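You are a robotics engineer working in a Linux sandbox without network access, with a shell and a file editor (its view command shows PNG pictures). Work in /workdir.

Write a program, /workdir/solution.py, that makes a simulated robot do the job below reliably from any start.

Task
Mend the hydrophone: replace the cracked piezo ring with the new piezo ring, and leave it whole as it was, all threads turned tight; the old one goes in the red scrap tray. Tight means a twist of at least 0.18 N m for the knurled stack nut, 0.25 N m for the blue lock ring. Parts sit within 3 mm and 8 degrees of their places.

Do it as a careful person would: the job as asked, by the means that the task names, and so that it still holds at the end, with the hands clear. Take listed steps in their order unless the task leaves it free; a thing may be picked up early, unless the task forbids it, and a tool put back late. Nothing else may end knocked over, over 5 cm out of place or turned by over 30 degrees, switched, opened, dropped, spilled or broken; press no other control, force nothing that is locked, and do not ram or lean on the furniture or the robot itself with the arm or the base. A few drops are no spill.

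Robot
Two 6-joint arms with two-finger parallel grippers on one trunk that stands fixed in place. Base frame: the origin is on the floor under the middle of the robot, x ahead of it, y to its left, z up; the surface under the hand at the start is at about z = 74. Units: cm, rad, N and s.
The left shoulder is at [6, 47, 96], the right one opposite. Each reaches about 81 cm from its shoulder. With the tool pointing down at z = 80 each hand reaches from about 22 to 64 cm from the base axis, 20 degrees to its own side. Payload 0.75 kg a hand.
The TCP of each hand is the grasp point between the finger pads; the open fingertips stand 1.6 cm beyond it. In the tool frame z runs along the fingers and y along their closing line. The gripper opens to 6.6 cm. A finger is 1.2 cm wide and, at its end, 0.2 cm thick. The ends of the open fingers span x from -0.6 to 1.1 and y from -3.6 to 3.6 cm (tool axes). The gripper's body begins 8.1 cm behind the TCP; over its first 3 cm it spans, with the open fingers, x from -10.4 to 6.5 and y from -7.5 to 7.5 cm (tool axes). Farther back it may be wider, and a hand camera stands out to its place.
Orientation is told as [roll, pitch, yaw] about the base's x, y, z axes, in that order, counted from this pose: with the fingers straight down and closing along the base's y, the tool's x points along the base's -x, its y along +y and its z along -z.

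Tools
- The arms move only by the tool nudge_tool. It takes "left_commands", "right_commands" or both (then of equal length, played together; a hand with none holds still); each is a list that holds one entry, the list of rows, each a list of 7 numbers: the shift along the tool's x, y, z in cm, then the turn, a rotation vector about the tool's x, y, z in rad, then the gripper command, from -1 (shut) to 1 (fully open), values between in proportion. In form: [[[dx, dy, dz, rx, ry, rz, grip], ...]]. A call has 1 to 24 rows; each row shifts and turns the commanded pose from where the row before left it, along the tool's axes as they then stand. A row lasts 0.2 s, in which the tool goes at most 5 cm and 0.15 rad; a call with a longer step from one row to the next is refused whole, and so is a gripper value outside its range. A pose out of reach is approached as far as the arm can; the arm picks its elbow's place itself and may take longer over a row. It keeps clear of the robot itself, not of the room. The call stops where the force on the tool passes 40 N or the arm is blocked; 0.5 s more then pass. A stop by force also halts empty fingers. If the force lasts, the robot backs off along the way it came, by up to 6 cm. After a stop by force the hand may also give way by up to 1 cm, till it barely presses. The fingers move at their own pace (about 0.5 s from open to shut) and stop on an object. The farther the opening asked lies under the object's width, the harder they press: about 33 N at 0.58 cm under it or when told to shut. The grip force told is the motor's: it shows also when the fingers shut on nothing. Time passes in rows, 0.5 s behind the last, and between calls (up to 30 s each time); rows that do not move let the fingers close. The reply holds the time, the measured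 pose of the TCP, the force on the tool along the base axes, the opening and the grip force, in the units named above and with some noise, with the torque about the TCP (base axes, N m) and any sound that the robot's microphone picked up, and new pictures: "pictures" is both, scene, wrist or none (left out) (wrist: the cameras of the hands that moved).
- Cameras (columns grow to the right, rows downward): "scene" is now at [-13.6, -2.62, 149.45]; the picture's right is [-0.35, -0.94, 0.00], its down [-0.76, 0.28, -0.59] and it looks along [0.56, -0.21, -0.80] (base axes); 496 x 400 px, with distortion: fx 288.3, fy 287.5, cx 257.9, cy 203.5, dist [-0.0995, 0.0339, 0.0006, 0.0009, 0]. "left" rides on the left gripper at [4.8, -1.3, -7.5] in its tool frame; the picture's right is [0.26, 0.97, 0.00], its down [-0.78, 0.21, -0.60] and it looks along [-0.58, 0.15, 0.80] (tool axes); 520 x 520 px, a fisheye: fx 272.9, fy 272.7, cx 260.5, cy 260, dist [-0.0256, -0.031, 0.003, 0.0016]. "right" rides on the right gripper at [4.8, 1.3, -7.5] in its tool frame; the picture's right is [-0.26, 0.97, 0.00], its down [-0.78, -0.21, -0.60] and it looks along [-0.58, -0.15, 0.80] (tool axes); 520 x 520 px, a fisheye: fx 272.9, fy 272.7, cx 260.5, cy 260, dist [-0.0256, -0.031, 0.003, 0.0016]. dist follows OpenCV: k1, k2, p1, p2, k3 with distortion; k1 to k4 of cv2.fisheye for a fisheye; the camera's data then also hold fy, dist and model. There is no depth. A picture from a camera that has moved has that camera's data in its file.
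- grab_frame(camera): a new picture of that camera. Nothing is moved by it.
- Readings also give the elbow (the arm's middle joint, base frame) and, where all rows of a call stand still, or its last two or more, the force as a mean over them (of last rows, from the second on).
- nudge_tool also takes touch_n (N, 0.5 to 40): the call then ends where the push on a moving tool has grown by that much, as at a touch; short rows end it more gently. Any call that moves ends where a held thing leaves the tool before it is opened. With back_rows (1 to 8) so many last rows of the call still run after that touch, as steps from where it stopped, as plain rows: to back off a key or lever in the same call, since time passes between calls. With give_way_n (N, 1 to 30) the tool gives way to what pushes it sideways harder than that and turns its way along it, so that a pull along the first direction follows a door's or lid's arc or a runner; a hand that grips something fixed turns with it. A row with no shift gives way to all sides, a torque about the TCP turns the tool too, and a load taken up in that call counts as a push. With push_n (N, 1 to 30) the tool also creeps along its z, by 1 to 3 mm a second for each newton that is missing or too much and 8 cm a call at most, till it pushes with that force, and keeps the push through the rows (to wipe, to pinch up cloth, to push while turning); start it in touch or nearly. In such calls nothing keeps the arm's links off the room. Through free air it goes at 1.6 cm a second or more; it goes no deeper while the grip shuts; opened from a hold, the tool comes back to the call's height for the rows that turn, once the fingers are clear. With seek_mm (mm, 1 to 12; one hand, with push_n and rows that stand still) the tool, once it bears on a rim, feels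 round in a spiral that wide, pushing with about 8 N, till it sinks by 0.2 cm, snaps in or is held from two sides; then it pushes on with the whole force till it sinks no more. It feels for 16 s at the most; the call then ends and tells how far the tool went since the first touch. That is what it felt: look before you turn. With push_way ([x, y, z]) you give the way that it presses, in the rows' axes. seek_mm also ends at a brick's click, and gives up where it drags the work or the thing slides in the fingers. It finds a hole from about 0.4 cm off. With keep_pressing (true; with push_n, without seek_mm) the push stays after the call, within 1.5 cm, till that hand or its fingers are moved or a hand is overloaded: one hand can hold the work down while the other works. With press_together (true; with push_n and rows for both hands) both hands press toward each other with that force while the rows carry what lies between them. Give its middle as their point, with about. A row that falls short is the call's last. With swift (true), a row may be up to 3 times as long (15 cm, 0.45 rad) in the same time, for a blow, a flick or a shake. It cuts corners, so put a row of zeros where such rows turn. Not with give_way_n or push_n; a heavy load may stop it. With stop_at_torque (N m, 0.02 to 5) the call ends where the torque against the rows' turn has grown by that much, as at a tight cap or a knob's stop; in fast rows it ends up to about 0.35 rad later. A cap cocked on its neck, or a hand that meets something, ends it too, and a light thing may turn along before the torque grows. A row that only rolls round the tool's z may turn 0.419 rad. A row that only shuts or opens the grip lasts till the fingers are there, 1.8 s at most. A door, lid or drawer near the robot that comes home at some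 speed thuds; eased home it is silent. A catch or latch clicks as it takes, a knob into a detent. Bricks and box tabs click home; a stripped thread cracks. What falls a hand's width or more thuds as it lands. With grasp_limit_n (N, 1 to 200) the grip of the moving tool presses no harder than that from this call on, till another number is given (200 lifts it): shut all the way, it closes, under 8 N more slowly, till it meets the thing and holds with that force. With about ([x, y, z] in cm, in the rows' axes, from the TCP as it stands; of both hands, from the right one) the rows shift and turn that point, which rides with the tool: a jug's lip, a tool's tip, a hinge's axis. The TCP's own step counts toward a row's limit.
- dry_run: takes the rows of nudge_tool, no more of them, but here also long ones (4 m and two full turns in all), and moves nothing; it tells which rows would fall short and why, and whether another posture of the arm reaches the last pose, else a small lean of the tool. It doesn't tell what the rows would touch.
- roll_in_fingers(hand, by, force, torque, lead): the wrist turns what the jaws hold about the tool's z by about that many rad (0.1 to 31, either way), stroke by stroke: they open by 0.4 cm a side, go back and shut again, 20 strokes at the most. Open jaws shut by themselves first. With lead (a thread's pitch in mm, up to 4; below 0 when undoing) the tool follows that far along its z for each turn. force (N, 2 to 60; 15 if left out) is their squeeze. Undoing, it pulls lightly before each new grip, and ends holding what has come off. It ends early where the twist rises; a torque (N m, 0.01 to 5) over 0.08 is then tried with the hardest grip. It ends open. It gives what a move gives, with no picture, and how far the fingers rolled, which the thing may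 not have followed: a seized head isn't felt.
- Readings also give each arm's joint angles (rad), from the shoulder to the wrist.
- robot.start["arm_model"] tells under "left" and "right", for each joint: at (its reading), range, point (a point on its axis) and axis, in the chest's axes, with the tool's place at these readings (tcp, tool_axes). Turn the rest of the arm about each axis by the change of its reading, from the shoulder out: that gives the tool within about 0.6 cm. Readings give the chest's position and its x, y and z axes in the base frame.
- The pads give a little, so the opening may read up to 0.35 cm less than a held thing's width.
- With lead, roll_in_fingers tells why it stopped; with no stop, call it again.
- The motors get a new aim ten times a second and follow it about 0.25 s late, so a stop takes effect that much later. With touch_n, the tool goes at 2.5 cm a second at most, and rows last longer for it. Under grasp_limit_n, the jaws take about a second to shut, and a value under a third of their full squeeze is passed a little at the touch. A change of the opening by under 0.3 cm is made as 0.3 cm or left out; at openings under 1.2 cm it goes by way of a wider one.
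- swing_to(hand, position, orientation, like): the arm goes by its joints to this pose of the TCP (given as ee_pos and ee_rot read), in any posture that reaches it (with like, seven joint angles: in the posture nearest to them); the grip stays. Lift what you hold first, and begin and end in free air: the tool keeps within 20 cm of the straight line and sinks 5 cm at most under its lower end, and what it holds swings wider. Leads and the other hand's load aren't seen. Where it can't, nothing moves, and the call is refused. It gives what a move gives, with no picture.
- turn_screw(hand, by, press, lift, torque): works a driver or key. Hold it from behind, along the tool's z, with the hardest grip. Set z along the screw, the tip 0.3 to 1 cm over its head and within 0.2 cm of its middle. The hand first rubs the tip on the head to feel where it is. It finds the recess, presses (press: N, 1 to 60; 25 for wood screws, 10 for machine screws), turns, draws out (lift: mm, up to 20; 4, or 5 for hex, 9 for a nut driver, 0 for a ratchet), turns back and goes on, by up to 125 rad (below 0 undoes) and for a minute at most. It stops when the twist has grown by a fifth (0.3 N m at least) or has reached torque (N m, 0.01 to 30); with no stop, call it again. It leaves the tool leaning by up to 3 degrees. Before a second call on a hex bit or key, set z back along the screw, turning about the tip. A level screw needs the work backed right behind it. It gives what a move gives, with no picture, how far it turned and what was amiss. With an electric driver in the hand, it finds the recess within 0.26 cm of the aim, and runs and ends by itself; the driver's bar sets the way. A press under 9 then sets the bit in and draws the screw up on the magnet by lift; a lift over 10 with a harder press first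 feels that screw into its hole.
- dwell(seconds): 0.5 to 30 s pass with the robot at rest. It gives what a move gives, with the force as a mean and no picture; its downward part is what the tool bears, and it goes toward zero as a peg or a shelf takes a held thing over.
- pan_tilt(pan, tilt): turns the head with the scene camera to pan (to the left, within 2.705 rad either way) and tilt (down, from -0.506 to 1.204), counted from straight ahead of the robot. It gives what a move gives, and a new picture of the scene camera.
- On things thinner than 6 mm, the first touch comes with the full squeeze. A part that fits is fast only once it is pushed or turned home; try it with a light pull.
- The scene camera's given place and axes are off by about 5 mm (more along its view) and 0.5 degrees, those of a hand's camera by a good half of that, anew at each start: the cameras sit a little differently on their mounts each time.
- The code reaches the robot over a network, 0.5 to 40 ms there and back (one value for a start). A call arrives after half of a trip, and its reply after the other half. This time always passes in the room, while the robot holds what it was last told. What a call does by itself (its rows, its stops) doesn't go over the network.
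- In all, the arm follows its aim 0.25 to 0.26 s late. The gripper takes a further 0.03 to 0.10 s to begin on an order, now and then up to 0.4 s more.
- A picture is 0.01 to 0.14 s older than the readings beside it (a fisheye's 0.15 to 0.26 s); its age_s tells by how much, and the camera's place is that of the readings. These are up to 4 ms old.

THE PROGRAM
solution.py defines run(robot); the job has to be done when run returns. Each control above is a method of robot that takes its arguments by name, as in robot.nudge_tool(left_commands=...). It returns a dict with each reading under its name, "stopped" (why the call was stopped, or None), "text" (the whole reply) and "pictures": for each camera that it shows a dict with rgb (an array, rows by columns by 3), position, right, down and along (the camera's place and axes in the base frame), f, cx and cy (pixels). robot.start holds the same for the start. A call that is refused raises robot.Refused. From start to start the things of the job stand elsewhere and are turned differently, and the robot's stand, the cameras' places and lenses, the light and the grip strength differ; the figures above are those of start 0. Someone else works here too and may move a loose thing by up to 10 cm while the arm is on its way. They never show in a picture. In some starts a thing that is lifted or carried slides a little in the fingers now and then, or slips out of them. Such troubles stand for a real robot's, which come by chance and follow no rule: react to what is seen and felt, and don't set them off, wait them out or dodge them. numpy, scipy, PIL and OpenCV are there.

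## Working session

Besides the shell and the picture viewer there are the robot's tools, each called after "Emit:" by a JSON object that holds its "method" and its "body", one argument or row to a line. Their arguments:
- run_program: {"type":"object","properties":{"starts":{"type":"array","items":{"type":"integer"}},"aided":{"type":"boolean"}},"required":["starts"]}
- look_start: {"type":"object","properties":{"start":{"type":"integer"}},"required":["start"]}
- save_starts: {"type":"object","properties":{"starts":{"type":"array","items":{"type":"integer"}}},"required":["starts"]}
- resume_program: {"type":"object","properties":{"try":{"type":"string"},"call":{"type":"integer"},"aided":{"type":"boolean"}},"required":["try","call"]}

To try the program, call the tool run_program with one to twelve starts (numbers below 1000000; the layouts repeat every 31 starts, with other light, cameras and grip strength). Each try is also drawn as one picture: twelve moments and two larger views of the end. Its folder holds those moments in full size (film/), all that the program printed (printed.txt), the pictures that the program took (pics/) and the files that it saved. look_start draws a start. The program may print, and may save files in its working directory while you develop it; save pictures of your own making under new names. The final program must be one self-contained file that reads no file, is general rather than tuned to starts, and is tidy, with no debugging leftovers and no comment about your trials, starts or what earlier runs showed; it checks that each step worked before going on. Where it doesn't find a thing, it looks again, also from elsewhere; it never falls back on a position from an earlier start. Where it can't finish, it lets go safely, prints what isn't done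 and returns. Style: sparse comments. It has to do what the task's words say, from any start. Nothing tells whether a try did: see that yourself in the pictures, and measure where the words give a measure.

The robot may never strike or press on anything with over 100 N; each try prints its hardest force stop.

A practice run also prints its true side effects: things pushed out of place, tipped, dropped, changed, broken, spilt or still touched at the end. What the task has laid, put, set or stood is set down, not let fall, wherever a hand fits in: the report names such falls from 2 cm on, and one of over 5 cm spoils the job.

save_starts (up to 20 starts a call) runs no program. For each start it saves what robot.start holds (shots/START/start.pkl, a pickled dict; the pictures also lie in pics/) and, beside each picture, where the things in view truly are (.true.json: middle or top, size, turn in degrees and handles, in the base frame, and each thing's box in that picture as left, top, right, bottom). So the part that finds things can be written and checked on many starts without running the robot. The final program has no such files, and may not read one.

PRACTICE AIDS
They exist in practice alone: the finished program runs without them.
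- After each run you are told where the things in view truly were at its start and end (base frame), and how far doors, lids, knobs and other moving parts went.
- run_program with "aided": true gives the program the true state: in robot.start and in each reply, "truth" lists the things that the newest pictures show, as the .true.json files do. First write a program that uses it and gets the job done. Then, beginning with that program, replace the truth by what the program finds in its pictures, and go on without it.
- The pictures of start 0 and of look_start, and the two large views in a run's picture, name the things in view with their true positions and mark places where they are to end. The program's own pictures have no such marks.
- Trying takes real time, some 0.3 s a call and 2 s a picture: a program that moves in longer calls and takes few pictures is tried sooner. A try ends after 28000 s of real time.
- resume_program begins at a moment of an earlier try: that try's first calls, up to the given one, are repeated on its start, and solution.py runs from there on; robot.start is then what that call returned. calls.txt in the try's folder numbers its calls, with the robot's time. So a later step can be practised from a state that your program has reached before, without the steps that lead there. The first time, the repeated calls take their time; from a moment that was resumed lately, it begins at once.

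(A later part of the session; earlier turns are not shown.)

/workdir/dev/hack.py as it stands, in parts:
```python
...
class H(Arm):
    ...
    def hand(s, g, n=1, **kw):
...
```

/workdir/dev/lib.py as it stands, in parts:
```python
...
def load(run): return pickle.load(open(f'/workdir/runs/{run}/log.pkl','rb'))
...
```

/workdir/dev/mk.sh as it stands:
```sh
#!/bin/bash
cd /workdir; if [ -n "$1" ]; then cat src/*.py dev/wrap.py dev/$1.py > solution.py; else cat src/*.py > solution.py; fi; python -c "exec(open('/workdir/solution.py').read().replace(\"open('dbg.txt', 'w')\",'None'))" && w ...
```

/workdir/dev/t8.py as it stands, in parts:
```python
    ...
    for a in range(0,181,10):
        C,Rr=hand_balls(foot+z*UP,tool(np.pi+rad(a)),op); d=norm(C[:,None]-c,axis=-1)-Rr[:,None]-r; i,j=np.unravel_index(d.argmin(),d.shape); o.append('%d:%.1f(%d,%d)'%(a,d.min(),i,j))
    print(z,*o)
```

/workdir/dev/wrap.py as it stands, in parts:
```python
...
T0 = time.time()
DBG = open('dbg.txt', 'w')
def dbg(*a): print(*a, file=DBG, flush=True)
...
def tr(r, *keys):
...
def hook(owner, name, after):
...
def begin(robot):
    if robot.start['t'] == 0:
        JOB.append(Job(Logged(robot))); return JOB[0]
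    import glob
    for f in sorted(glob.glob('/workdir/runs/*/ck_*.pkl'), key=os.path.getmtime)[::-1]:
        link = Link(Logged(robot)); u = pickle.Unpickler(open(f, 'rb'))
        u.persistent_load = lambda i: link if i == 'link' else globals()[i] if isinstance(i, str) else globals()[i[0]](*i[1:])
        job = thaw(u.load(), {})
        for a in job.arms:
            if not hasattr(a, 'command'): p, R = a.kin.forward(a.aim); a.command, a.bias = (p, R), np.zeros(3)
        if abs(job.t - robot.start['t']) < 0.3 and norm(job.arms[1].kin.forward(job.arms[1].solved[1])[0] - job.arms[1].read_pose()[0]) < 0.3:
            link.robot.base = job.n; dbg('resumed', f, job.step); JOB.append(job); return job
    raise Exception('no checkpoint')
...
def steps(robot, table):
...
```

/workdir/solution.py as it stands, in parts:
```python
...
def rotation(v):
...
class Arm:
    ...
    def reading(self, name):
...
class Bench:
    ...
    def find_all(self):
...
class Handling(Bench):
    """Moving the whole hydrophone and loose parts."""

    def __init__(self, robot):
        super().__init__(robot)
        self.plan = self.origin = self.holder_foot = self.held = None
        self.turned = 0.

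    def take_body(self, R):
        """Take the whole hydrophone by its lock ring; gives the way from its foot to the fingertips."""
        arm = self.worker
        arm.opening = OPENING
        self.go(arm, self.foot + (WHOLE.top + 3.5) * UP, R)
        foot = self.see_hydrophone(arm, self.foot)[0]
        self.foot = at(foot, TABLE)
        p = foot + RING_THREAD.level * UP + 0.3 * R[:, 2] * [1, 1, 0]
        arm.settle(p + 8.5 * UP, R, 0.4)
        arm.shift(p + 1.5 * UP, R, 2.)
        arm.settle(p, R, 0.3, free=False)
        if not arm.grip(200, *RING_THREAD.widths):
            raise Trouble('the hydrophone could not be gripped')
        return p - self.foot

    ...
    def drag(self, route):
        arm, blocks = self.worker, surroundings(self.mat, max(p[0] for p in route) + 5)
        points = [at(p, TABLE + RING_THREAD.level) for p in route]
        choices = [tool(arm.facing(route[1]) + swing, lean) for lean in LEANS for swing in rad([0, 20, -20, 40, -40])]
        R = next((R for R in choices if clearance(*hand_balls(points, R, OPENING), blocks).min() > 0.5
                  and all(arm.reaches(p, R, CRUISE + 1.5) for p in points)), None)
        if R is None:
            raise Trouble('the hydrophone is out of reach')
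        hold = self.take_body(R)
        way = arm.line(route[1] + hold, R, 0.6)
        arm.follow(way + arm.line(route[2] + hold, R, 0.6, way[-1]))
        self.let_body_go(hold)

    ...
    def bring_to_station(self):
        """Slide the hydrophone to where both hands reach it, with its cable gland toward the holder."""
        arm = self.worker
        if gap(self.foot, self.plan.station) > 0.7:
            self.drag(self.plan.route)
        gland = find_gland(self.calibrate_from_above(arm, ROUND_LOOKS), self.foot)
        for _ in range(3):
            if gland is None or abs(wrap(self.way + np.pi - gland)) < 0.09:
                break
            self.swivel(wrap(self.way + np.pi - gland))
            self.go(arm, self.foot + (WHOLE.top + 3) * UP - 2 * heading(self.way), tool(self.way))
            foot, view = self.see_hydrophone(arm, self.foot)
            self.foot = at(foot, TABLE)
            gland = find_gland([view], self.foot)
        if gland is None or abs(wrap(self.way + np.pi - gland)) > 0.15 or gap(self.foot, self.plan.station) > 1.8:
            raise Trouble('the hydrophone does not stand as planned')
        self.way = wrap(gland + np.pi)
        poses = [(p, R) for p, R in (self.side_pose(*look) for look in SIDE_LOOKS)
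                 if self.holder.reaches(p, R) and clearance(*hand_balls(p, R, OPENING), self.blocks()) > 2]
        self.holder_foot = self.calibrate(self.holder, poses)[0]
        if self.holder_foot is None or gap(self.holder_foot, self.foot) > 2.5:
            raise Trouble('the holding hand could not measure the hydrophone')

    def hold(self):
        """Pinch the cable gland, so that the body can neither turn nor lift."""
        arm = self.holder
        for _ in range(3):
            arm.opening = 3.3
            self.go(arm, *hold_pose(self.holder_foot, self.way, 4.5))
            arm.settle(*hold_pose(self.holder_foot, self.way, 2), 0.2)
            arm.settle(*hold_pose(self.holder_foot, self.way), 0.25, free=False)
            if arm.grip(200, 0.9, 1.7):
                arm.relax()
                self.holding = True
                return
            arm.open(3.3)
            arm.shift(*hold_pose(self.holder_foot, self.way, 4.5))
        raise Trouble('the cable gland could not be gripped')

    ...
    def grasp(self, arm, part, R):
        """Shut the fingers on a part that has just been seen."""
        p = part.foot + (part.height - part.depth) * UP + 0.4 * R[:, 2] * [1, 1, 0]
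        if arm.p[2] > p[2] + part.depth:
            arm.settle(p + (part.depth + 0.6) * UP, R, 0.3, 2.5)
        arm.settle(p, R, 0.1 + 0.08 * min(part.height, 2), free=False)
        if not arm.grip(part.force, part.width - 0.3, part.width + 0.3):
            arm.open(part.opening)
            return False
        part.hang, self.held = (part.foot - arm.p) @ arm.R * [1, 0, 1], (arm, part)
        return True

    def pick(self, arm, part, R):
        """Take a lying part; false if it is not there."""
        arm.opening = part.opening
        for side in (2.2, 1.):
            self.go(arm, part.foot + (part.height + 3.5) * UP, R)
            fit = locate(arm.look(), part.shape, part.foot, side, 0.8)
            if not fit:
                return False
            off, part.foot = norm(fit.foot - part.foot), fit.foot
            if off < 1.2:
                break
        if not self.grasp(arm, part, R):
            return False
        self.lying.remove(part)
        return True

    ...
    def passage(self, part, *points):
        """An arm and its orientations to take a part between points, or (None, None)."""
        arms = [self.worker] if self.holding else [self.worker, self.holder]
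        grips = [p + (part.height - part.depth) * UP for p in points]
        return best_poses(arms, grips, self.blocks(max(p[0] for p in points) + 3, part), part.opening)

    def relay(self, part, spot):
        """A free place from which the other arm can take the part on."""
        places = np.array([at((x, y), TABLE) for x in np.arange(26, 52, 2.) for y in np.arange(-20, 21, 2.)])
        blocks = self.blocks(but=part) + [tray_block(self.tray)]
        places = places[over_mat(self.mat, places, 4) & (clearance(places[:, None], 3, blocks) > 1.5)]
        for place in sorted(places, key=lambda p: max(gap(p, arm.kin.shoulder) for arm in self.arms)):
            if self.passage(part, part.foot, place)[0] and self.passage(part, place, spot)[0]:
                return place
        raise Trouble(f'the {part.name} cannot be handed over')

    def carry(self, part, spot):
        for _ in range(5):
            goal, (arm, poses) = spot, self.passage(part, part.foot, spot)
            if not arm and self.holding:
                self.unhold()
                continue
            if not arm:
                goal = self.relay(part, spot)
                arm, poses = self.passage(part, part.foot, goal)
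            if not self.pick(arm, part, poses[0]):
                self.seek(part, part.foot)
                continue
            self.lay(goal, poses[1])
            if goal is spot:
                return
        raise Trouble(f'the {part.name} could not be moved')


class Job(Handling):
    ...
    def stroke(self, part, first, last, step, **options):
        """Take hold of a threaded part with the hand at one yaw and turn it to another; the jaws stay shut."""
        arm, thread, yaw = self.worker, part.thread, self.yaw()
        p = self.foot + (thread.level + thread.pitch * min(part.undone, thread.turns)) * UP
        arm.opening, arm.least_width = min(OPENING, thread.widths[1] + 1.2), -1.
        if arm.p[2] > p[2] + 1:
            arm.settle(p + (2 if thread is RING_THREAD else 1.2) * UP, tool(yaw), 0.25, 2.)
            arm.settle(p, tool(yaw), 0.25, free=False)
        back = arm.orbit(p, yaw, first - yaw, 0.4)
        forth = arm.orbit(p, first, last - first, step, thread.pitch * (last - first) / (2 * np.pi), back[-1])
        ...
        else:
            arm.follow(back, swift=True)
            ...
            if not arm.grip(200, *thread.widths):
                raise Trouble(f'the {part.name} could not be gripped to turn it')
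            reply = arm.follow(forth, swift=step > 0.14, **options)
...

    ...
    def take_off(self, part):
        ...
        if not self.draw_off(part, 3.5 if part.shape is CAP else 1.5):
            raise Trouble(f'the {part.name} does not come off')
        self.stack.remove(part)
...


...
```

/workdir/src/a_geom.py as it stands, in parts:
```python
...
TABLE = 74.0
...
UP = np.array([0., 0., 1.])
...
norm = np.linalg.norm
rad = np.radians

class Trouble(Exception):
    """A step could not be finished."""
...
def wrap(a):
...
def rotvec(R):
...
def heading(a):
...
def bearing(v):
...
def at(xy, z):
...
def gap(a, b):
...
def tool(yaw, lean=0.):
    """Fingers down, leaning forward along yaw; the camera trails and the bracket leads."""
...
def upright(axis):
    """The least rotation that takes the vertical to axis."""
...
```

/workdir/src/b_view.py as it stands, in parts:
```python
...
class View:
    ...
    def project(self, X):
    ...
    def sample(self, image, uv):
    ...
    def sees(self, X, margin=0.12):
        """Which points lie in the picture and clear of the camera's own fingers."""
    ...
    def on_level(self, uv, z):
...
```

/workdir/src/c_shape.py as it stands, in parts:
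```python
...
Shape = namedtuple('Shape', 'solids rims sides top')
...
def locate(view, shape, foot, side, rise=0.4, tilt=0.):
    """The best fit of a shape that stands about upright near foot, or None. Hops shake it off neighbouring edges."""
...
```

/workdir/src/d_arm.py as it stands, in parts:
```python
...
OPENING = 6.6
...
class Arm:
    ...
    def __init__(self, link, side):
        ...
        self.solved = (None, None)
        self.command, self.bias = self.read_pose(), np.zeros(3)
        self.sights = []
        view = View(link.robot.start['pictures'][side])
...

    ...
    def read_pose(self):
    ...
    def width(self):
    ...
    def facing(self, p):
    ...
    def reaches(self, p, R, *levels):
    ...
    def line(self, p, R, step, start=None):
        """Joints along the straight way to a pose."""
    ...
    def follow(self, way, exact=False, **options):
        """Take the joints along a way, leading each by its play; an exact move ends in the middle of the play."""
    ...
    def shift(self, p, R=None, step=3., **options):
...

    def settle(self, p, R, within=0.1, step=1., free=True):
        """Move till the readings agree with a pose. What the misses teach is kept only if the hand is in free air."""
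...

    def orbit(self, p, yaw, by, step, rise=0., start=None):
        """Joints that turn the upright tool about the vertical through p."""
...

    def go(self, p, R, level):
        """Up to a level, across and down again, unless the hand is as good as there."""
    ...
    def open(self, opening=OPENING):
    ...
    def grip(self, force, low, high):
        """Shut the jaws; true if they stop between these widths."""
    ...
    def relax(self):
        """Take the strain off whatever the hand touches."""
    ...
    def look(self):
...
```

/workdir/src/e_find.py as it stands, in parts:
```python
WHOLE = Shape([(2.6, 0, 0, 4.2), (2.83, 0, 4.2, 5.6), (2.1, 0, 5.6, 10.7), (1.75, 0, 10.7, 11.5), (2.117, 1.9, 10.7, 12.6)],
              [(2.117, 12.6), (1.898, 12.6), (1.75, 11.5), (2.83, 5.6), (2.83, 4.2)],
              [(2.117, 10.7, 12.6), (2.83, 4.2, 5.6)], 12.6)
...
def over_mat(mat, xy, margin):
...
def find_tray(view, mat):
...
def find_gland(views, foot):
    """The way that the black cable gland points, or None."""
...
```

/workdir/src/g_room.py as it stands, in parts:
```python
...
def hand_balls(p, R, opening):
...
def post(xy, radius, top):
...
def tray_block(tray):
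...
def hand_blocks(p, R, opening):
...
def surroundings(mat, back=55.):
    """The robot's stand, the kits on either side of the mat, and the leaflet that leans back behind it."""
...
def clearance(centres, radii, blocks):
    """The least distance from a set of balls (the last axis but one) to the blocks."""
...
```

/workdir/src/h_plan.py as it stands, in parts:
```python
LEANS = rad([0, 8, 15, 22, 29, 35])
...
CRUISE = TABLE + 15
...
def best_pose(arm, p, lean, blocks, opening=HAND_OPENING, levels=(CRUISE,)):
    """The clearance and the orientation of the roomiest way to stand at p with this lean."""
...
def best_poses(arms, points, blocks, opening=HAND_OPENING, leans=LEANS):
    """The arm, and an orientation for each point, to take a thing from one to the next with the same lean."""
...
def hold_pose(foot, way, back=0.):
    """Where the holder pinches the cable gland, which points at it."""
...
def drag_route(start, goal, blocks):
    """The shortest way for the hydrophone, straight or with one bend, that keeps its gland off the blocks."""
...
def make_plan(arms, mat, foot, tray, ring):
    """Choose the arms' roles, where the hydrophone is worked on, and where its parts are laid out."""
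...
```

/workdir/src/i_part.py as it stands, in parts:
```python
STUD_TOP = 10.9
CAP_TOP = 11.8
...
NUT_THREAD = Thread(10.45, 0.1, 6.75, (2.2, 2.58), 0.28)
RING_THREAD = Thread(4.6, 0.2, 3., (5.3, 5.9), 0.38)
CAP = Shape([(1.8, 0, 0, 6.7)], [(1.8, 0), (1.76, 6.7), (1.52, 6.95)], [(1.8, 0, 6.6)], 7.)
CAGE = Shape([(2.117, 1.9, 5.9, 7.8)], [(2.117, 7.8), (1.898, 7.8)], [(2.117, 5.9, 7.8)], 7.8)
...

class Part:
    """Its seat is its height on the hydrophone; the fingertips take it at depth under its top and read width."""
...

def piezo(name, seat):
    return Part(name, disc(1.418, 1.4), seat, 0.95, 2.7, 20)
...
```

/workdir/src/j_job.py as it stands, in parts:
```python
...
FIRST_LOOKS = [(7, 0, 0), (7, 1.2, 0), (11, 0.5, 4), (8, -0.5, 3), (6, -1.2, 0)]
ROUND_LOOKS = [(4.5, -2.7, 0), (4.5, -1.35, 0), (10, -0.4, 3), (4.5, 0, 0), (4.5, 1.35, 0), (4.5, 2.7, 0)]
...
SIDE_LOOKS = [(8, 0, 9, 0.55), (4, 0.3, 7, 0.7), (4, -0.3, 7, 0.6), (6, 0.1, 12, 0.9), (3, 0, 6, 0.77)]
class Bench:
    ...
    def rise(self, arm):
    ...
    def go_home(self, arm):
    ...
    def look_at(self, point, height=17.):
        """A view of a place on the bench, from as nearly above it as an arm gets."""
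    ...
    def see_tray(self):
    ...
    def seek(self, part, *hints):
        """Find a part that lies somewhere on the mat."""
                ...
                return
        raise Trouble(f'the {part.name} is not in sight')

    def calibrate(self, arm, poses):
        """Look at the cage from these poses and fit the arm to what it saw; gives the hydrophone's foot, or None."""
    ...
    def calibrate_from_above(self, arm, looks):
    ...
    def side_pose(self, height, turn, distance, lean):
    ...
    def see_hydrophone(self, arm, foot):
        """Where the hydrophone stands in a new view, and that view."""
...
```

```bash
cd /workdir; python - <<'E'
import re
def sub(f,a,b,n=1):
    s=open(f).read(); assert s.count(a)>=1,(f,a); open(f,'w').write(s.replace(a,b,n))
d='src/d_arm.py'
sub(d,"""                self.command, self.bias = self.read_pose(), np.zeros(3)
                break""","""                self.command, self.bias = self.read_pose(), self.bias * may_stop
                break""")
s=open(d).read(); a=s.index("    def settle("); b=s.index("    def orbit(")
s=s[:a]+'''    def settle(self, p, R, within=0.1, step=1., tries=5):
        """Move till the readings agree with a pose; true if they do. Only then is what the misses taught kept."""
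        bias = self.bias
        for tried in range(tries + 1):
            if norm((self.p - p) / within) < 1 and norm(rotvec(self.R.T @ R)) < 0.04:
                return True
            if tried < tries:
                self.follow(self.line(p, R, step), exact=True)
                miss = np.clip(p - self.p, -0.6, 0.6)
                self.bias = self.bias + np.where(np.abs(miss) > 0.25, 0.7, 0.35) * miss
        if norm(self.p - p) > 0.25:
            self.bias = bias
        return False

'''+s[b:]
open(d,'w').write(s)

p='src/i_part.py'
s=open(p).read(); a=s.index("class Part:"); b=s.index("def piezo(")
s=s[:a]+'''def stud(stack):
    """The body with its stud, which the discs of this stack hide in part."""
    level = stack[-1].seat + stack[-1].height if stack else 5.5
    solids = [(2.44, 0, 0, 4.8), (1.6, 0, 4.8, 5.5), (1.42, 0, 5.4, level), (0.2, 0, level, STUD_TOP)]
    return Shape(solids, [(2.44, 4.8), (0.2, STUD_TOP)], [(0.2, level, STUD_TOP)], STUD_TOP)


class Part:
    """Its seat is its height on the hydrophone; the fingertips take it at depth under its top and read width."""

    def __init__(self, name, shape, seat, depth, width, force=200, thread=None):
        self.name, self.shape, self.seat, self.width = name, shape, seat, width
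        self.force, self.thread, self.height, self.opening = force, thread, shape.top, width + 1.7
        self.grip = (shape.top - depth) * UP
        self.radius, self.skirt = (2.9, 0.6) if shape is CAGE else (shape.solids[0][0], 0.)
        self.foot = self.spot = self.hang = None
        self.undone = 0.

    def block(self):
        return post(self.foot, self.radius, TABLE + self.height)


'''+s[b:]
open(p,'w').write(s)
E
cat > src/k_job.py <<'E'


class Handling(Bench):
    """Moving the whole hydrophone and loose parts."""

    def __init__(self, robot):
        super().__init__(robot)
        self.plan = self.origin = self.parallax = self.held = None
        self.turned = 0.

    def take_body(self, R):
        """Take the whole hydrophone by its lock ring; gives the way from its foot to the fingertips."""
        arm = self.worker
        arm.opening = OPENING
        self.go(arm, self.foot + (WHOLE.top + 3.5) * UP, R)
        foot = self.see_hydrophone(arm, self.foot)[0]
        self.foot = at(foot, TABLE)
        p = foot + RING_THREAD.level * UP + 0.3 * R[:, 2] * [1, 1, 0]
        arm.settle(p + 8.5 * UP, R, 0.4)
        arm.shift(p + 1.5 * UP, R, 2.)
        arm.settle(p, R, 0.3, tries=3)
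        if not arm.grip(200, *RING_THREAD.widths):
            raise Trouble('the hydrophone could not be gripped')
        return p - self.foot

    def let_body_go(self, hold):
        self.foot = at(self.worker.p - hold, TABLE)
        self.worker.relax()
        self.worker.open()
        self.rise(self.worker)

    def drag(self, route):
        arm, blocks = self.worker, surroundings(self.mat, max(p[0] for p in route) + 5)
        points = [at(p, TABLE + RING_THREAD.level) for p in route]
        choices = [tool(arm.facing(route[1]) + swing, lean) for lean in LEANS for swing in rad([0, 20, -20, 40, -40])]
        R = next((R for R in choices if clearance(*hand_balls(points, R, OPENING), blocks).min() > 0.5
                  and all(arm.reaches(p, R, CRUISE + 1.5) for p in points)), None)
        if R is None:
            raise Trouble('the hydrophone is out of reach')
        hold = self.take_body(R)
        way = arm.line(route[1] + hold, R, 0.6)
        arm.follow(way + arm.line(route[2] + hold, R, 0.6, way[-1]))
        self.let_body_go(hold)

    def swivel(self, by):
        yaw = self.worker.facing(self.foot) - by / 2
        hold = self.take_body(tool(yaw))
        self.worker.follow(self.worker.orbit(self.foot + hold, yaw, by, 0.13))
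        self.turned = wrap(self.turned + by)
        self.let_body_go(hold)

    def choose_station(self):
        while True:
            self.plan = make_plan(self.arms, self.mat, self.foot, self.tray, self.new.foot)
            self.worker, self.holder, self.way = self.plan.worker, self.plan.holder, self.plan.heading
            if self.worker.sights:
                break
            self.calibrate_from_above(self.worker, FIRST_LOOKS)
        self.origin = self.foot if self.origin is None else self.origin
        for part, spot in zip([*self.stack[::-1], self.new], self.plan.spots):
            part.spot = spot

    def bring_to_station(self):
        """Slide the hydrophone to where both hands reach it, with its cable gland toward the holder."""
        arm = self.worker
        if gap(self.foot, self.plan.station) > 0.7:
            self.drag(self.plan.route)
        gland = find_gland(self.calibrate_from_above(arm, ROUND_LOOKS), self.foot)
        for _ in range(3):
            if gland is None or abs(wrap(self.way + np.pi - gland)) < 0.09:
                break
            self.swivel(wrap(self.way + np.pi - gland))
            self.go(arm, self.foot + (WHOLE.top + 3) * UP - 2 * heading(self.way), tool(self.way))
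            foot, view = self.see_hydrophone(arm, self.foot)
            self.foot = at(foot, TABLE)
            gland = find_gland([view], self.foot)
        if gland is None or abs(wrap(self.way + np.pi - gland)) > 0.15 or gap(self.foot, self.plan.station) > 1.8:
            raise Trouble('the hydrophone does not stand as planned')
        self.way = wrap(gland + np.pi)
        poses = [(p, R) for p, R in (self.side_pose(*look) for look in SIDE_LOOKS)
                 if self.holder.reaches(p, R) and clearance(*hand_balls(p, R, OPENING), self.blocks()) > 2]
        foot = self.calibrate(self.holder, poses)[0]
        if foot is None or gap(foot, self.foot) > 2.5:
            raise Trouble('the holding hand could not measure the hydrophone')
        self.parallax = foot - self.foot

    def put_back(self):
        """Return the hydrophone to where it stood."""
        if abs(self.turned) > 0.25:
            self.swivel(-self.turned)
        route = drag_route(self.foot, self.origin, [tray_block(self.tray)])
        if route and gap(self.foot, self.origin) > 2:
            self.drag(route)

    def hold(self):
        """Pinch the cable gland, so that the body can neither turn nor lift."""
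        if self.holding:
            return
        arm, foot = self.holder, self.foot + self.parallax
        for part in self.lying[:]:
            if clearance(*hand_balls(*hold_pose(foot, self.way), 3.3), [part.block()]) < 1:
                self.carry(part, self.free_spot(part))
        for _ in range(3):
            arm.opening = 3.3
            self.go(arm, *hold_pose(foot, self.way, 4.5))
            arm.settle(*hold_pose(foot, self.way, 2), 0.2)
            arm.settle(*hold_pose(foot, self.way), 0.25, tries=3)
            if arm.grip(200, 0.9, 1.7):
                arm.relax()
                self.holding = True
                return
            arm.open(3.3)
            arm.shift(*hold_pose(foot, self.way, 4.5))
        raise Trouble('the cable gland could not be gripped')

    def unhold(self):
        if self.holding:
            arm = self.holder
            self.go_home(self.worker)
            arm.open(3.3)
            arm.shift(arm.p - 4.5 * arm.R[:, 2], step=1.5)
            self.holding = False
            self.go_home(arm)

    def grasp(self, arm, part, R):
        """Shut the fingers on a part that has just been seen."""
        p = part.foot + part.grip + 0.4 * R[:, 2] * [1, 1, 0]
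        if arm.p[2] > part.foot[2] + part.height:
            arm.settle(at(p, part.foot[2] + part.height + 0.6), R, 0.35, 2.5)
        arm.settle(p, R, np.array([0.22, 0.22, 0.1 + 0.1 * min(part.height, 2)]), tries=4)
        if not arm.grip(part.force, part.width - 0.3, part.width + 0.3):
            arm.open(part.opening)
            return False
        part.hang, self.held = (part.foot - arm.p) @ arm.R * [1, 0, 1], (arm, part)
        return True

    def let_go(self):
        arm, part = self.held
        arm.open(part.opening)
        self.held = None

    def pick(self, arm, part, R):
        """Take a lying part; false if it is not there."""
        arm.opening = part.opening
        for side in (2.2, 1.):
            self.go(arm, part.foot + (part.height + 3.5) * UP, R)
            fit = locate(arm.look(), part.shape, part.foot, side, 0.8)
            if not fit:
                return False
            off, part.foot = norm(fit.foot - part.foot), fit.foot
            if off < 1.2:
                break
        if not self.grasp(arm, part, R):
            return False
        self.lying.remove(part)
        return True

    def bring(self, foot, R):
        """Take the held part over everything else to where its foot is at this point."""
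        arm, part = self.held
        self.go(arm, foot - R @ part.hang, R, CRUISE - 0.5 - part.hang @ R[2])

    def lay(self, spot, R):
        arm, part = self.held
        p = spot - R @ part.hang
        self.bring(spot + (1.5 + part.skirt) * UP, R)
        arm.settle(p + (1.5 + part.skirt) * UP, R, 0.5)
        for depth in (0.25, 0.8):
            arm.shift(p - depth * UP, R, 0.6)
            if arm.p[2] < p[2] + 0.4:
                break
        part.foot = at(arm.p + arm.R @ part.hang, spot[2])
        self.let_go()
        self.lying.append(part)

    def free_spot(self, part):
        """The part's own spot, or the nearest place that will do if something has got there."""
        blocks = self.blocks(but=part) + [tray_block(self.tray)] + hand_blocks(*hold_pose(self.foot, self.way), 1.2)
        places = part.spot + np.array([(x, y, 0) for x in range(-30, 31, 2) for y in range(-30, 31, 2)])
        places = places[over_mat(self.mat, places, 2) & (clearance(places[:, None], part.radius, blocks) > 1.3)
                        & (norm((places - self.worker.kin.shoulder)[:, :2], axis=1) < 56.5)]
        for place in sorted(places, key=lambda place: gap(place, part.spot)):
            if best_pose(self.worker, place + part.grip, 0., blocks, part.opening)[0] > 0.3:
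                return place
        raise Trouble(f'there is no room for the {part.name}')

    def passage(self, part, *points):
        """An arm and its orientations to take a part between points, or (None, None)."""
        arms = [self.worker] if self.holding else [self.worker, self.holder]
        blocks = self.blocks(max(p[0] for p in points) + 3, part)
        return best_poses(arms, [p + part.grip for p in points], blocks, part.opening)

    def relay(self, part, spot):
        """A free place from which the other arm can take the part on."""
        places = np.array([at((x, y), TABLE) for x in np.arange(26, 52, 2.) for y in np.arange(-20, 21, 2.)])
        blocks = self.blocks(but=part) + [tray_block(self.tray)]
        places = places[over_mat(self.mat, places, 4) & (clearance(places[:, None], 3, blocks) > 1.5)]
        for place in sorted(places, key=lambda p: max(gap(p, arm.kin.shoulder) for arm in self.arms)):
            if self.passage(part, part.foot, place)[0] and self.passage(part, place, spot)[0]:
                return place
        raise Trouble(f'the {part.name} cannot be handed over')

    def carry(self, part, spot):
        for _ in range(5):
            goal, (arm, poses) = spot, self.passage(part, part.foot, spot)
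            if not arm and self.holding:
                self.unhold()
                continue
            if not arm:
                goal = self.relay(part, spot)
                arm, poses = self.passage(part, part.foot, goal)
            if not self.pick(arm, part, poses[0]):
                self.seek(part, part.foot)
                continue
            self.lay(goal, poses[1])
            if goal is spot:
                return
        raise Trouble(f'the {part.name} could not be moved')

    def park(self, part):
        """Lay down the part that the upright working hand holds."""
        spot = self.free_spot(part)
        self.lay(spot, best_pose(self.worker, spot + part.grip, 0., self.blocks(), part.opening)[1])

    def fetch(self, part):
        """Take a lying part in the upright working hand."""
        for _ in range(5):
            self.hold()
            R = best_pose(self.worker, part.foot + part.grip, 0., self.blocks(but=part), part.opening)[1]
            if R is None:
                self.carry(part, self.free_spot(part))
            elif self.pick(self.worker, part, R):
                return
            else:
                self.seek(part, part.foot)
        raise Trouble(f'the {part.name} could not be picked up')
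E
cat > src/l_job.py <<'E'


class Turning(Handling):
    """Working the threads of the nut and the lock ring."""

    @property
    def square(self):
        """The yaw at which the working hand is clear of the holding one at any height."""
        ahead = self.worker.facing(self.foot)
        return ahead + wrap(self.way + np.pi - ahead)

    @property
    def yaw(self):
        ahead = self.worker.facing(self.foot)
        return ahead + wrap(bearing(-self.worker.R[:, 0]) - ahead)

    def window(self, thread):
        middle, half = (self.square, 0.55) if thread is RING_THREAD else (self.worker.facing(self.foot), 2.5)
        return middle - half, middle + half

    def turn(self, part, way, **options):
        """Follow a way whose last stretch turns the part."""
        reply = self.worker.follow(way, may_stop='stop_at_torque' in options, **options)
        if not part.thread.widths[0] < self.worker.width < part.thread.widths[1]:
            raise Trouble(f'the {part.name} slipped while it was turned')
        return bool(reply['stopped'])

    def stroke(self, part, first, last, step, **options):
        """Take hold of a threaded part with the hand at one yaw and turn it to another; true if it is stopped."""
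        arm, thread, yaw = self.worker, part.thread, self.yaw
        p = self.foot + (thread.level + thread.pitch * np.clip(part.undone, 0, thread.turns)) * UP
        arm.opening, arm.least_width = min(OPENING, thread.widths[1] + 1.2), -1.
        if arm.p[2] > p[2] + 1:
            arm.settle(p + (2 if thread is RING_THREAD else 1.2) * UP, tool(yaw), 0.3, 2.)
            arm.settle(p, tool(yaw), 0.3, tries=3)
        starting = last < first and part.undone > thread.turns - 0.6
        back = arm.orbit(p, yaw, first - yaw, 0.4)
        forth = arm.orbit(p - 0.4 * starting * UP, first, last - first, step, thread.pitch * (last - first) / TURN,
                          back[-1])
        if thread is RING_THREAD and not options and norm(arm.p - p) < 0.45:
            stopped = self.turn(part, [*back, back[-1], 0., *forth], swift=True, grasp_limit_n=200)
        else:
            arm.follow(back, swift=True)
            arm.settle(p, tool(first), np.array([0.25, 0.25, 0.25 if part.undone > 2 else 0.17]), tries=3)
            if not arm.grip(200, *thread.widths):
                raise Trouble(f'the {part.name} could not be gripped to turn it')
            stopped = self.turn(part, forth, swift=step > 0.14, **options)
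        part.undone += (self.yaw - first) / TURN
        return stopped

    def unscrew(self, part, turns):
        first, last = self.window(part.thread)
        count = int(np.ceil(turns * TURN / (last - first)))
        for _ in range(count):
            self.stroke(part, last - turns * TURN / count, last, 0.13 if part.undone < 0.1 else 0.3)

    def twist(self, part, most):
        """Give the gripped part its full twist, slowly; true if it takes it."""
        arm = self.worker
        arm.relax()
        return self.turn(part, arm.orbit(arm.p, self.yaw, -most, 0.03), stop_at_torque=part.thread.twist)

    def tighten(self, part):
        last, first = self.window(part.thread)
        while part.undone > -2.5:
            if part.undone > (first - last) / TURN + 0.3:
                self.stroke(part, first, last, 0.3)
            elif self.stroke(part, first, last, 0.1, stop_at_torque=0.15):
                if self.twist(part, np.clip(self.yaw - last, 0.15, 0.6)):
                    part.undone = 0.
                    return
                part.undone -= 0.1
        part.undone = part.thread.turns
        raise Trouble(f'the {part.name} does not get tight')
E
cat > src/m_job.py <<'E'


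AIM = np.array([0.07, 0.07, 0.2])
NUDGES = [0 * UP] * 2 + [0.16 * heading(2.4 * i) for i in range(5)]


class Job(Turning):
    """Taking the hydrophone apart and putting it together again."""

    def see_top(self, part):
        """Look at the hydrophone from above; true if the part sits on top of it."""
        arm = self.worker
        arm.opening = part.opening
        self.go(arm, self.foot + (max(STUD_TOP, part.seat + part.height) + 2.5) * UP, tool(self.square))
        fit = locate(arm.look(), part.shape, self.foot + part.seat * UP, 1., 0.8 if part.thread else 0.4)
        if not fit or not -0.45 < fit.foot[2] - TABLE - part.seat < (1.1 if part.undone else 0.5):
            return False
        self.foot = at(fit.foot + part.height * fit.axis, TABLE)
        part.foot = at(self.foot, fit.foot[2] if part.height < 2 else TABLE + part.seat)
        return True

    def draw_off(self, part):
        """Pull the gripped part up and off."""
        arm = self.worker
        p, R = at(self.foot, arm.p[2]), tool(self.yaw)
        for pull in (2., 2.8, 3.6, 4.4) if part.shape is CAP else (2.,):
            reply = arm.shift(p + pull * UP, R, 0.5)
            if arm.p[2] - p[2] > 0.4 * pull or reply.get('heard') == 'pop':
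                top = TABLE + (CAP_TOP if part.shape is CAGE else STUD_TOP)
                arm.shift(at(p, max(top + 1 + part.skirt + part.hang[2], p[2] + 2)), R, 0.8)
                return
        arm.shift(p, R, 0.5)
        raise Trouble(f'the {part.name} does not come off')

    def take_off(self, part):
        if part not in self.stack:
            return
        self.hold()
        arm = self.worker
        if not self.see_top(part):
            raise Trouble(f'the {part.name} is not in sight')
        if part.thread:
            self.unscrew(part, max(0.7, part.thread.turns + 0.35 - part.undone))
        if part.thread is NUT_THREAD:
            part.hang, self.held = part.grip, (arm, part)
        else:
            if part.thread:
                arm.open()
                arm.shift(self.foot + (WHOLE.top - 1) * UP, tool(self.square))
            if not self.grasp(arm, part, tool(self.square)):
                raise Trouble(f'the {part.name} could not be gripped')
        self.draw_off(part)
        self.stack.remove(part)
        self.park(part)

    def find_cracked(self):
        """The cracked ring is the darker of the two, seen from the side by both hands."""
        arm, rings, contrast = self.worker, (self.stack[0], self.stack[2]), 0.
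        self.hold()
        self.go(arm, self.foot + (STUD_TOP + 2.5) * UP - 3.5 * heading(self.square), tool(self.square))
        for view, foot in ((arm.look(), self.foot), (self.holder.look(), self.foot + self.parallax)):
            side = foot + 1.42 * np.array([heading(bearing(view.p - foot) + a) for a in np.linspace(-0.8, 0.8, 17)])
            X = np.array([side + (ring.seat + 0.6) * UP for ring in rings])
            seen = view.sees(X).all(0)
            if seen.sum() > 5:
                lower, upper = np.median(view.sample(view.image, view.project(X[:, seen])).mean(-1), 1)
                contrast += np.log((lower + 5) / (upper + 5))
        if abs(contrast) < 0.15:
            raise Trouble('the two piezo rings look alike')
        return rings[int(contrast > 0)]

    def line_up(self, part, yaw):
        """See the held part beside the hydrophone's top; gives that top and the pose that sets the part upright."""
        arm = self.worker
        shape, seat = (self.stack[-1].shape, self.stack[-1].seat) if part.height > 2 else (stud(self.stack), 0.)
        level = seat + shape.top
        self.bring(self.foot + (level + 1.2 + part.skirt) * UP + (part.radius + 2) * heading(yaw), tool(yaw))
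        view, axis = arm.look(), UP
        held = locate(view, part.shape, arm.p + arm.R @ part.hang, 0.6, 0.4, 0.12)
        base = locate(view, shape, self.foot + seat * UP, 0.8, 0.3)
        if held:
            part.hang, axis = (held.foot - arm.p) @ arm.R, held.axis
        if base:
            self.foot = at(view.on_level(view.project(base.foot + shape.top * base.axis), TABLE + level), TABLE)
        return self.foot + level * UP, upright(axis).T @ arm.R

    def lower(self, part, top, R, floor):
        """Let the held part down from the hydrophone's top till its foot is at floor; false if it keeps catching."""
        arm, level = self.worker, top[2] + part.skirt
        for nudge in NUDGES:
            p = at(top + nudge, 0) - R @ part.hang
            arm.settle(p + (level + 0.5) * UP, R, AIM, tries=5 if level > top[2] - 0.5 else 2)
            while True:
                aim = max(level - (1. if level > top[2] - 0.5 else 1.5), floor - 0.5)
                arm.shift(p + aim * UP, R, 0.4)
                level = arm.p[2] - p[2]
                if part.shape is CAP and level < floor + 1:
                    level = self.press_home(p + floor * UP, R) + floor
                if level < floor + 0.3:
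                    return True
                if level > aim + 0.6:
                    break
        arm.shift(p + (top[2] + 1.2 + part.skirt) * UP, R, 0.8)
        return False

    def press_home(self, p, R):
        """Push the hand firmly down to p; gives the height that it stays above it."""
        arm = self.worker
        for depth in (1.5, 2.3, 3.1):
            arm.shift(p - depth * UP, R, 0.5)
        arm.relax()
        return arm.p[2] - p[2]

    def start_nut(self, part, top, R):
        """The nut sinks only a little over the stud, so its height is compared with that of a touch beside it."""
        arm = self.worker
        last, first = self.window(part.thread)
        touch = None
        for nudge in [0.45 * R[:, 1], *NUDGES]:
            p = top + nudge - R @ part.hang
            arm.settle(p + 0.5 * UP, R, AIM if touch else 0.2)
            arm.shift(p - 0.8 * UP, R, 0.3)
            if touch and arm.p[2] < touch - 0.12:
                self.turn(part, arm.orbit(arm.p - 0.3 * UP, first, last - first, 0.2, -0.08), swift=True)
                return True
            touch = touch or arm.p[2]
        arm.shift(p + 1.2 * UP, R)
        return False

    def put_on(self, part):
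        arm, is_nut = self.worker, part.thread is NUT_THREAD
        if part not in self.stack:
            self.fetch(part)
            for _ in range(3):
                top, R = self.line_up(part, self.window(NUT_THREAD)[1] if is_nut else self.square)
                if self.start_nut(part, top, R) if is_nut else self.lower(part, top, R, TABLE + part.seat):
                    break
            else:
                raise Trouble(f'the {part.name} does not go on')
            self.stack.append(part)
            self.let_go()
            if part.thread:
                part.undone = part.thread.turns - 0.8 * is_nut
        elif not self.see_top(part):
            raise Trouble(f'the {part.name} is not in sight')
        if part.thread:
            self.hold()
            self.tighten(part)
            arm.open(OPENING if part.shape is CAGE else part.opening)
        if not self.see_top(part):
            raise Trouble(f'the {part.name} does not sit in its place')

    def scrap(self, part):
        self.see_tray()
        self.carry(part, self.tray.middle + 0.4 * UP)
        view = self.look_at(part.foot)
        tray, fit = find_tray(view, self.mat) or self.tray, locate(view, part.shape, part.foot, 2., 0.8)
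        if not fit or clearance(at(fit.foot, TABLE)[None], 0, [tray_block(tray)]) > 0:
            raise Trouble(f'the {part.name} does not lie in the tray')
E
sed -i 's/^rad = np.radians/rad = np.radians\nTURN = 2 * np.pi/' src/a_geom.py; grep -n "free=\|\.depth\|holder_foot\|yaw()" src/*.py
```

```text
(no output)
```

```bash
cd /workdir; python - <<'E'
def sub(f,a,b,n=1):
    s=open(f).read(); assert s.count(a)>=1,(f,a); open(f,'w').write(s.replace(a,b,n))
sub('src/k_job.py',"""        for depth in (0.25, 0.8):
            arm.shift(p - depth * UP, R, 0.6)
            if arm.p[2] < p[2] + 0.4:
                break
""","""        arm.shift(p - 0.3 * UP, R, 0.6)
""")
sub('src/m_job.py',"fit.foot[2] if part.height < 2 else TABLE + part.seat)","TABLE + part.seat)")
sub('src/m_job.py',"class Job(Turning):","class Assembly(Turning):")
E
cat > src/n_main.py <<'E'


class Job(Assembly):
    """The steps in their order, each tried again if it fails."""

    def set_up(self):
        self.lying = []
        self.find_all()
        self.choose_station()
        self.bring_to_station()

    def recover(self):
        """Get the hands empty and clear, and find what has been dropped."""
        arm, part = self.held or (None, None)
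        if part and part not in self.stack and arm.width > part.width - 0.6:
            arm.shift(arm.p + max(0.5, CRUISE - arm.p[2] - part.hang @ arm.R[2]) * UP, step=1.)
            self.park(part) if arm is self.worker else self.lay(part.foot, arm.R)
            part = None
        self.held, place = None, arm and arm.p
        for arm in self.arms:
            if not (self.holding and arm is self.holder):
                arm.relax()
                arm.open(min(OPENING, max(arm.opening, arm.width + 1.7)))
                self.rise(arm)
        if self.holding and self.holder.width < 0.8:
            self.unhold()
        if part and part not in self.stack:
            if gap(place, self.foot) < 1 and part.seat and self.see_top(part):
                self.stack.append(part)
            else:
                part.foot, part.lost = None, place
                self.lying.append(part)
        for part in self.lying:
            if part.foot is None:
                self.seek(part, part.lost)

    def attempt(self, step, *arguments):
        for tries_left in range(3, -1, -1):
            try:
                if tries_left < 3:
                    self.recover()
                return step(*arguments)
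            except Trouble as trouble:
                if not tries_left:
                    raise
                print(f'Trying again: {trouble}.')
E
cat > dev/g2.py <<'E'
def tru(j, *k): return tr(j.link.reply, *k)
def _put(r, j, part, *a): dbg('   lined up', part.name, r[0], 'hang', part.hang, 'tilt', np.degrees(rotvec(r[1] @ j.worker.R.T)).round(1), tru(j, 'body', part.name.split()[-1]))
hook(Assembly, 'line_up', _put)
hook(Assembly, 'find_cracked', lambda r, j: dbg('   cracked', r.name))
VERB = [0]
def _shift(r, a, p, *k, **o):
    if VERB[0]:
        h = JOB[0].held; dbg('     shift #%d' % a.link.robot.n, 'to', p, 'off', a.p - p, 'F', a.reading('wrist_force'), h and tr({'truth': [t for t in r['truth'] if gap(t.get('centre', (0, 0)), a.p) < 1.5 and abs(t['centre'][2] - a.p[2] + h[1].grip[2] - h[1].height / 2) < .6 + h[1].skirt * 5]}), tr(r, 'body')[-7:])
hook(Arm, 'shift', _shift)
hook(Arm, 'settle', lambda r, a, p, *k, **o: VERB[0] and dbg('     settle #%d' % a.link.robot.n, r, a.p - p, 'bias', a.bias))
def _turn(r, j, part, way, **o):
    a = j.worker; dbg('     turn #%d' % a.link.robot.n, 'u %.2f' % part.undone, 'yaw %.2f' % j.yaw, 'cmd %.2f' % wrap(bearing(-a.command[1][:, 0]) - j.yaw), r, a.p, 'Tz', a.reading('ft_torque')[2], 'Fz', a.reading('wrist_force')[2], a.width, tru(j, 'nut' if part.thread is NUT_THREAD else 'lock', 'body'))
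hook(Turning, 'turn', _turn)
_twist = Turning.twist
def twist(j, part, most):
    a = j.worker; dbg(a.link.reply['text'][-400:]); a.relax(); y0 = j.yaw; p = a.p; _turn(None, j, part, [])
    for k in range(1, 12):
        j.turn(part, a.orbit(p, j.yaw, y0 - .04 * k - j.yaw, .03))
        if abs(a.reading('ft_torque')[2]) > part.thread.twist + .05: break
    return _twist(j, part, most)
Turning.twist = twist
def loud(f, *k):
    def g(j):
        VERB[0] = 1; f(j, *[x(j) for x in k]); VERB[0] = 0
    return g
def name(j):
    j.order = list(j.stack) + j.lying[::-1][:-1]; j.old = j.find_cracked(); j.new.seat = j.old.seat; dbg([p.name for p in j.order])
def bare(j):
    a = j.worker; a.opening = OPENING
    for z, d in ((13, 0), (13, 3.4)):
        j.go(a, j.foot + z * UP + d * heading(j.square), tool(j.square)); a.look()
def run(robot):
    T = [('around', None), ('name', name)]
    T += [('off%d' % i, loud(Job.take_off, lambda j: j.stack[-1])) for i in range(2, 7)] + [('bare', bare)]
    T += [('on%d' % i, loud(Job.put_on, lambda j, i=i: j.order[i] if i else j.new)) for i in range(7)]
    T += [('unhold', Job.unhold), ('scrap', lambda j: j.scrap(j.old)), ('back', Job.put_back), ('home', lambda j: [j.go_home(a) for a in j.arms])]
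    steps(robot, T)
E
python - <<'E'
def sub(f,a,b,n=1):
    s=open(f).read(); assert s.count(a)>=1,(f,a); open(f,'w').write(s.replace(a,b,n))
sub('/workdir/dev/wrap.py',"        if abs(job.t - robot.start['t'])","""        if not hasattr(job, 'parallax'):
            job.parallax = job.holder_foot - job.foot if getattr(job, 'holder_foot', None) is not None else None
            for x in job.stack + job.lying:
                x.grip = (x.height - x.depth) * UP; x.radius, x.skirt = (2.9, .6) if x.shape is CAGE else (x.shape.solids[0][0], 0.)
        if abs(job.t - robot.start['t'])""")
E
dev/mk.sh g2; python - <<'E'
import pickle
src=open('/workdir/solution.py').read().replace("open('dbg.txt', 'w')","__import__('sys').stdout")
exec(src)
L=pickle.load(open('/workdir/runs/032_start1/log.pkl','rb'))
class Rb:
    start=L[54][2]; Refused=Exception
j=begin(Rb()); print(j.step,[p.name for p in j.stack],[p.name for p in j.lying],j.parallax,j.worker.bias, j.square, j.window(NUT_THREAD))
# clearances of the line-up poses
hb=hand_blocks(*hold_pose(j.foot,j.way),1.2)
for yaw in (j.square,j.window(NUT_THREAD)[1],j.window(NUT_THREAD)[0]):
    print([round(float(clearance(*hand_balls(j.foot+z*UP+d*heading(yaw),tool(yaw),w),hb)),1) for z,d,w in((12.4,3.4,2.7),(17.1,3.8,3.6),(20.1,4.9,4.2),(10.45,0,3.8),(5.95,0,4.4))])
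print([round(float(clearance(*hand_balls(j.foot+12.4*UP+3.3*heading(j.square+a),tool(j.square+a),2.5),hb)),1) for a in np.arange(12)*np.pi/6])
for p in j.stack: print(p.name,p.spot,j.free_spot(p))
E
```

```text
1752 solution.py
resumed /workdir/runs/032_start1/ck_167.pkl around
around ['lower piezo ring', 'brass electrode', 'upper piezo ring', 'green insulator', 'stack nut'] ['new piezo ring', 'yellow cage', 'black cap'] [-0.78 -0.51  0.  ] [ 0.04 -0.03  0.05] 2.7576202181510396 (np.float64(-1.7173999504779858), np.float64(3.2826000495220145))
[0.8, 3.4, 6.1, 2.7, 0.2]
[0.1, 3.1, 6.1, 1.9, 1.4]
[3.6, 5.8, 8.3, 0.5, -1.3]
[0.9, 0.2, 1.1, 2.8, 4.6, 6.2, 7.2, 6.2, 4.6, 2.8, 1.1, 0.2]
lower piezo ring [ 38.5  -22.25  74.  ] [ 38.5  -22.25  74.  ]
brass electrode [ 39.75 -17.25  74.  ] [ 39.75 -17.25  74.  ]
upper piezo ring [ 43.5  -27.25  74.  ] [ 43.5  -27.25  74.  ]
green insulator [ 43.5  -22.25  74.  ] [ 43.5  -22.25  74.  ]
stack nut [ 48.5 -31.   74. ] [ 48.5 -31.   74. ]
```

```bash
cd /workdir; cat > /tmp/c.py <<'E'
import pickle
src=open('/workdir/solution.py').read().replace("open('dbg.txt', 'w')","__import__('sys').stdout")
exec(src)
foot=np.array([44,-8,74.]); way=-.4; sq=way+np.pi
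C,Rr=hand_balls(*hold_pose(foot,way),1.2)
def bb(z,d,w,a):
    c,r=hand_balls(foot+z*UP+d*heading(sq+a),tool(sq+a),w); D=norm(c[:,None]-C,axis=-1)-r[:,None]-Rr; i=np.unravel_index(D.argmin(),D.shape); return '%.1f(%d,%d)'%(D.min(),*i)
for z,d,w in((12.4,3.4,2.7),(13.4,3.2,2.7),(10.45,0,3.8),(5.95,0,4.4),(4.6,0,6.6)):
    print(z,d,[bb(z,d,w,a) for a in np.arange(7)*np.pi/6])
print((C-foot)[[5,12,16,17,18,19,20,21]]@rotation(way*UP))
E
python /tmp/c.py
```

```text
12.4 3.4 ['1.5(6,16)', '1.0(7,16)', '1.9(8,16)', '3.7(8,16)', '5.5(8,16)', '7.0(8,16)', '7.9(8,16)']
13.4 3.2 ['2.1(0,16)', '1.6(6,16)', '2.5(7,16)', '4.1(8,16)', '5.8(8,16)', '7.2(6,16)', '8.0(0,16)']
10.45 0 ['4.0(3,16)', '2.7(9,16)', '1.6(9,16)', '1.2(9,16)', '1.9(9,16)', '3.1(8,16)', '4.4(8,16)']
5.95 0 ['1.5(18,20)', '1.5(10,16)', '-0.3(10,16)', '-1.0(10,16)', '-0.0(10,16)', '1.5(16,16)', '0.9(16,16)']
4.6 0 ['0.5(18,19)', '1.5(10,16)', '-0.9(10,16)', '-2.3(11,16)', '-1.0(11,16)', '0.6(16,16)', '-0.1(16,16)']
[[ -8.69  -2.2    7.02]
 [-11.35   5.5    9.05]
 [ -7.49  -0.    11.39]
 [-15.56   0.     6.93]
 [-19.08   0.     3.81]
 [-13.71   0.    11.5 ]
 [-16.49   0.    14.37]
 [-19.27   0.    17.25]]
```

```bash
cd /workdir; sed -i 's/(level + 1.2 + part.skirt) \* UP + (part.radius + 2) \* heading/(level + 1.8 + part.skirt) * UP + (part.radius + 1.8) * heading/' src/m_job.py; dev/mk.sh g2; sed -n '165,170p' runs/032_start1/calls.txt
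```

```text
1752 solution.py
165 327.1 s nudge_tool
166 327.8 s nudge_tool
167 328.5 s nudge_tool
168 332.5 s nudge_tool
169 333.2 s nudge_tool
170 335.3 s nudge_tool
```

Emit:
{"method": "resume_program", "body": {
  "try": "032_start1",
  "call": 167,
  "aided": true
}}

```text
start 1: the program ran to its end; ended at 505 s after 76 calls; force stops 0; side effects: hy body is still touched; picture: runs/033_start1/film.png
truly, at the start (base frame, cm): hydrophone body middle [45.4, -7.0, 79.5], turned -87.0 degrees; piezo ring middle [50.5, 6.1, 74.7], turned 87.0 degrees; yellow guard cage middle [44.7, -7.0, 82.7], turned -87.0 degrees; black hydrophone cap middle [44.7, -7.0, 82.3], turned -87.0 degrees; blue lock ring middle [44.7, -7.0, 78.9], turned -87.0 degrees; red scrap tray top [39.5, 2.8, 74.4], turned -177.0 degrees; red scrap tray middle [39.5, 2.8, 75.2], turned -177.0 degrees; yellow jack plug middle [33.1, 26.9, 74.7], turned 177.0 degrees; red jack plug middle [36.8, 26.9, 74.7], turned 177.0 degrees; white jack plug middle [29.4, 26.9, 74.7], turned 177.0 degrees; blue jack plug middle [40.5, 26.9, 74.7], turned 177.0 degrees; green jack plug middle [44.2, 26.9, 74.7], turned 177.0 degrees; microphone foot middle [38.1, -42.9, 76.4], turned -105.0 degrees; microphone foot middle [31.1, -42.9, 76.4], turned -80.0 degrees; microphone foot middle [45.1, -42.9, 76.4], turned -65.0 degrees; hydrophone leaflet middle [71.8, -10.1, 87.3], turned -97.0 degrees
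truly, at the end (base frame, cm): hydrophone body middle [43.6, -8.4, 79.5], turned 69.0 degrees; piezo ring middle [39.6, -31.0, 74.7], turned 28.0 degrees; brass electrode middle [41.3, -13.3, 74.4], turned 62.0 degrees; piezo ring middle [43.5, -27.3, 74.7], turned -43.0 degrees; green insulator middle [43.6, -22.2, 74.5], turned -71.0 degrees; yellow guard cage middle [49.7, -16.2, 77.9], turned -3.0 degrees; knurled stack nut middle [48.5, -30.6, 74.4], turned -28.0 degrees; black hydrophone cap middle [49.7, -24.6, 77.5], turned -32.0 degrees; blue lock ring middle [49.6, -16.3, 74.7], turned 104.0 degrees; cracked piezo ring middle [44.3, -8.7, 80.2], turned 69.0 degrees; red scrap tray middle [39.5, 2.8, 75.2], turned -177.0 degrees; hydrophone leaflet middle [71.8, -10.1, 87.3], turned -97.0 degrees; microphone foot middle [45.1, -42.9, 76.4], turned -65.0 degrees; yellow jack plug middle [33.1, 26.9, 74.7], turned 177.0 degrees; microphone foot middle [38.1, -42.9, 76.4], turned -105.0 degrees; white jack plug middle [29.4, 26.9, 74.7], turned 177.0 degrees
xact], **options)
           ~~~~~~~~~^^^^^^^^^^^^^^^^^^^^^^^^^^^^^^^^^^^^^^^^^^^^^^^^^^^^^^^^^^^^^^^^^^^
  File "solution.py", line 494, in send
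    raise Dropped(f'the {self.side} hand lost its load at {np.round(self.p, 1)}')
<run_path>.Dropped: the right hand lost its load at [ 42.7 -11.4  88.6]
```

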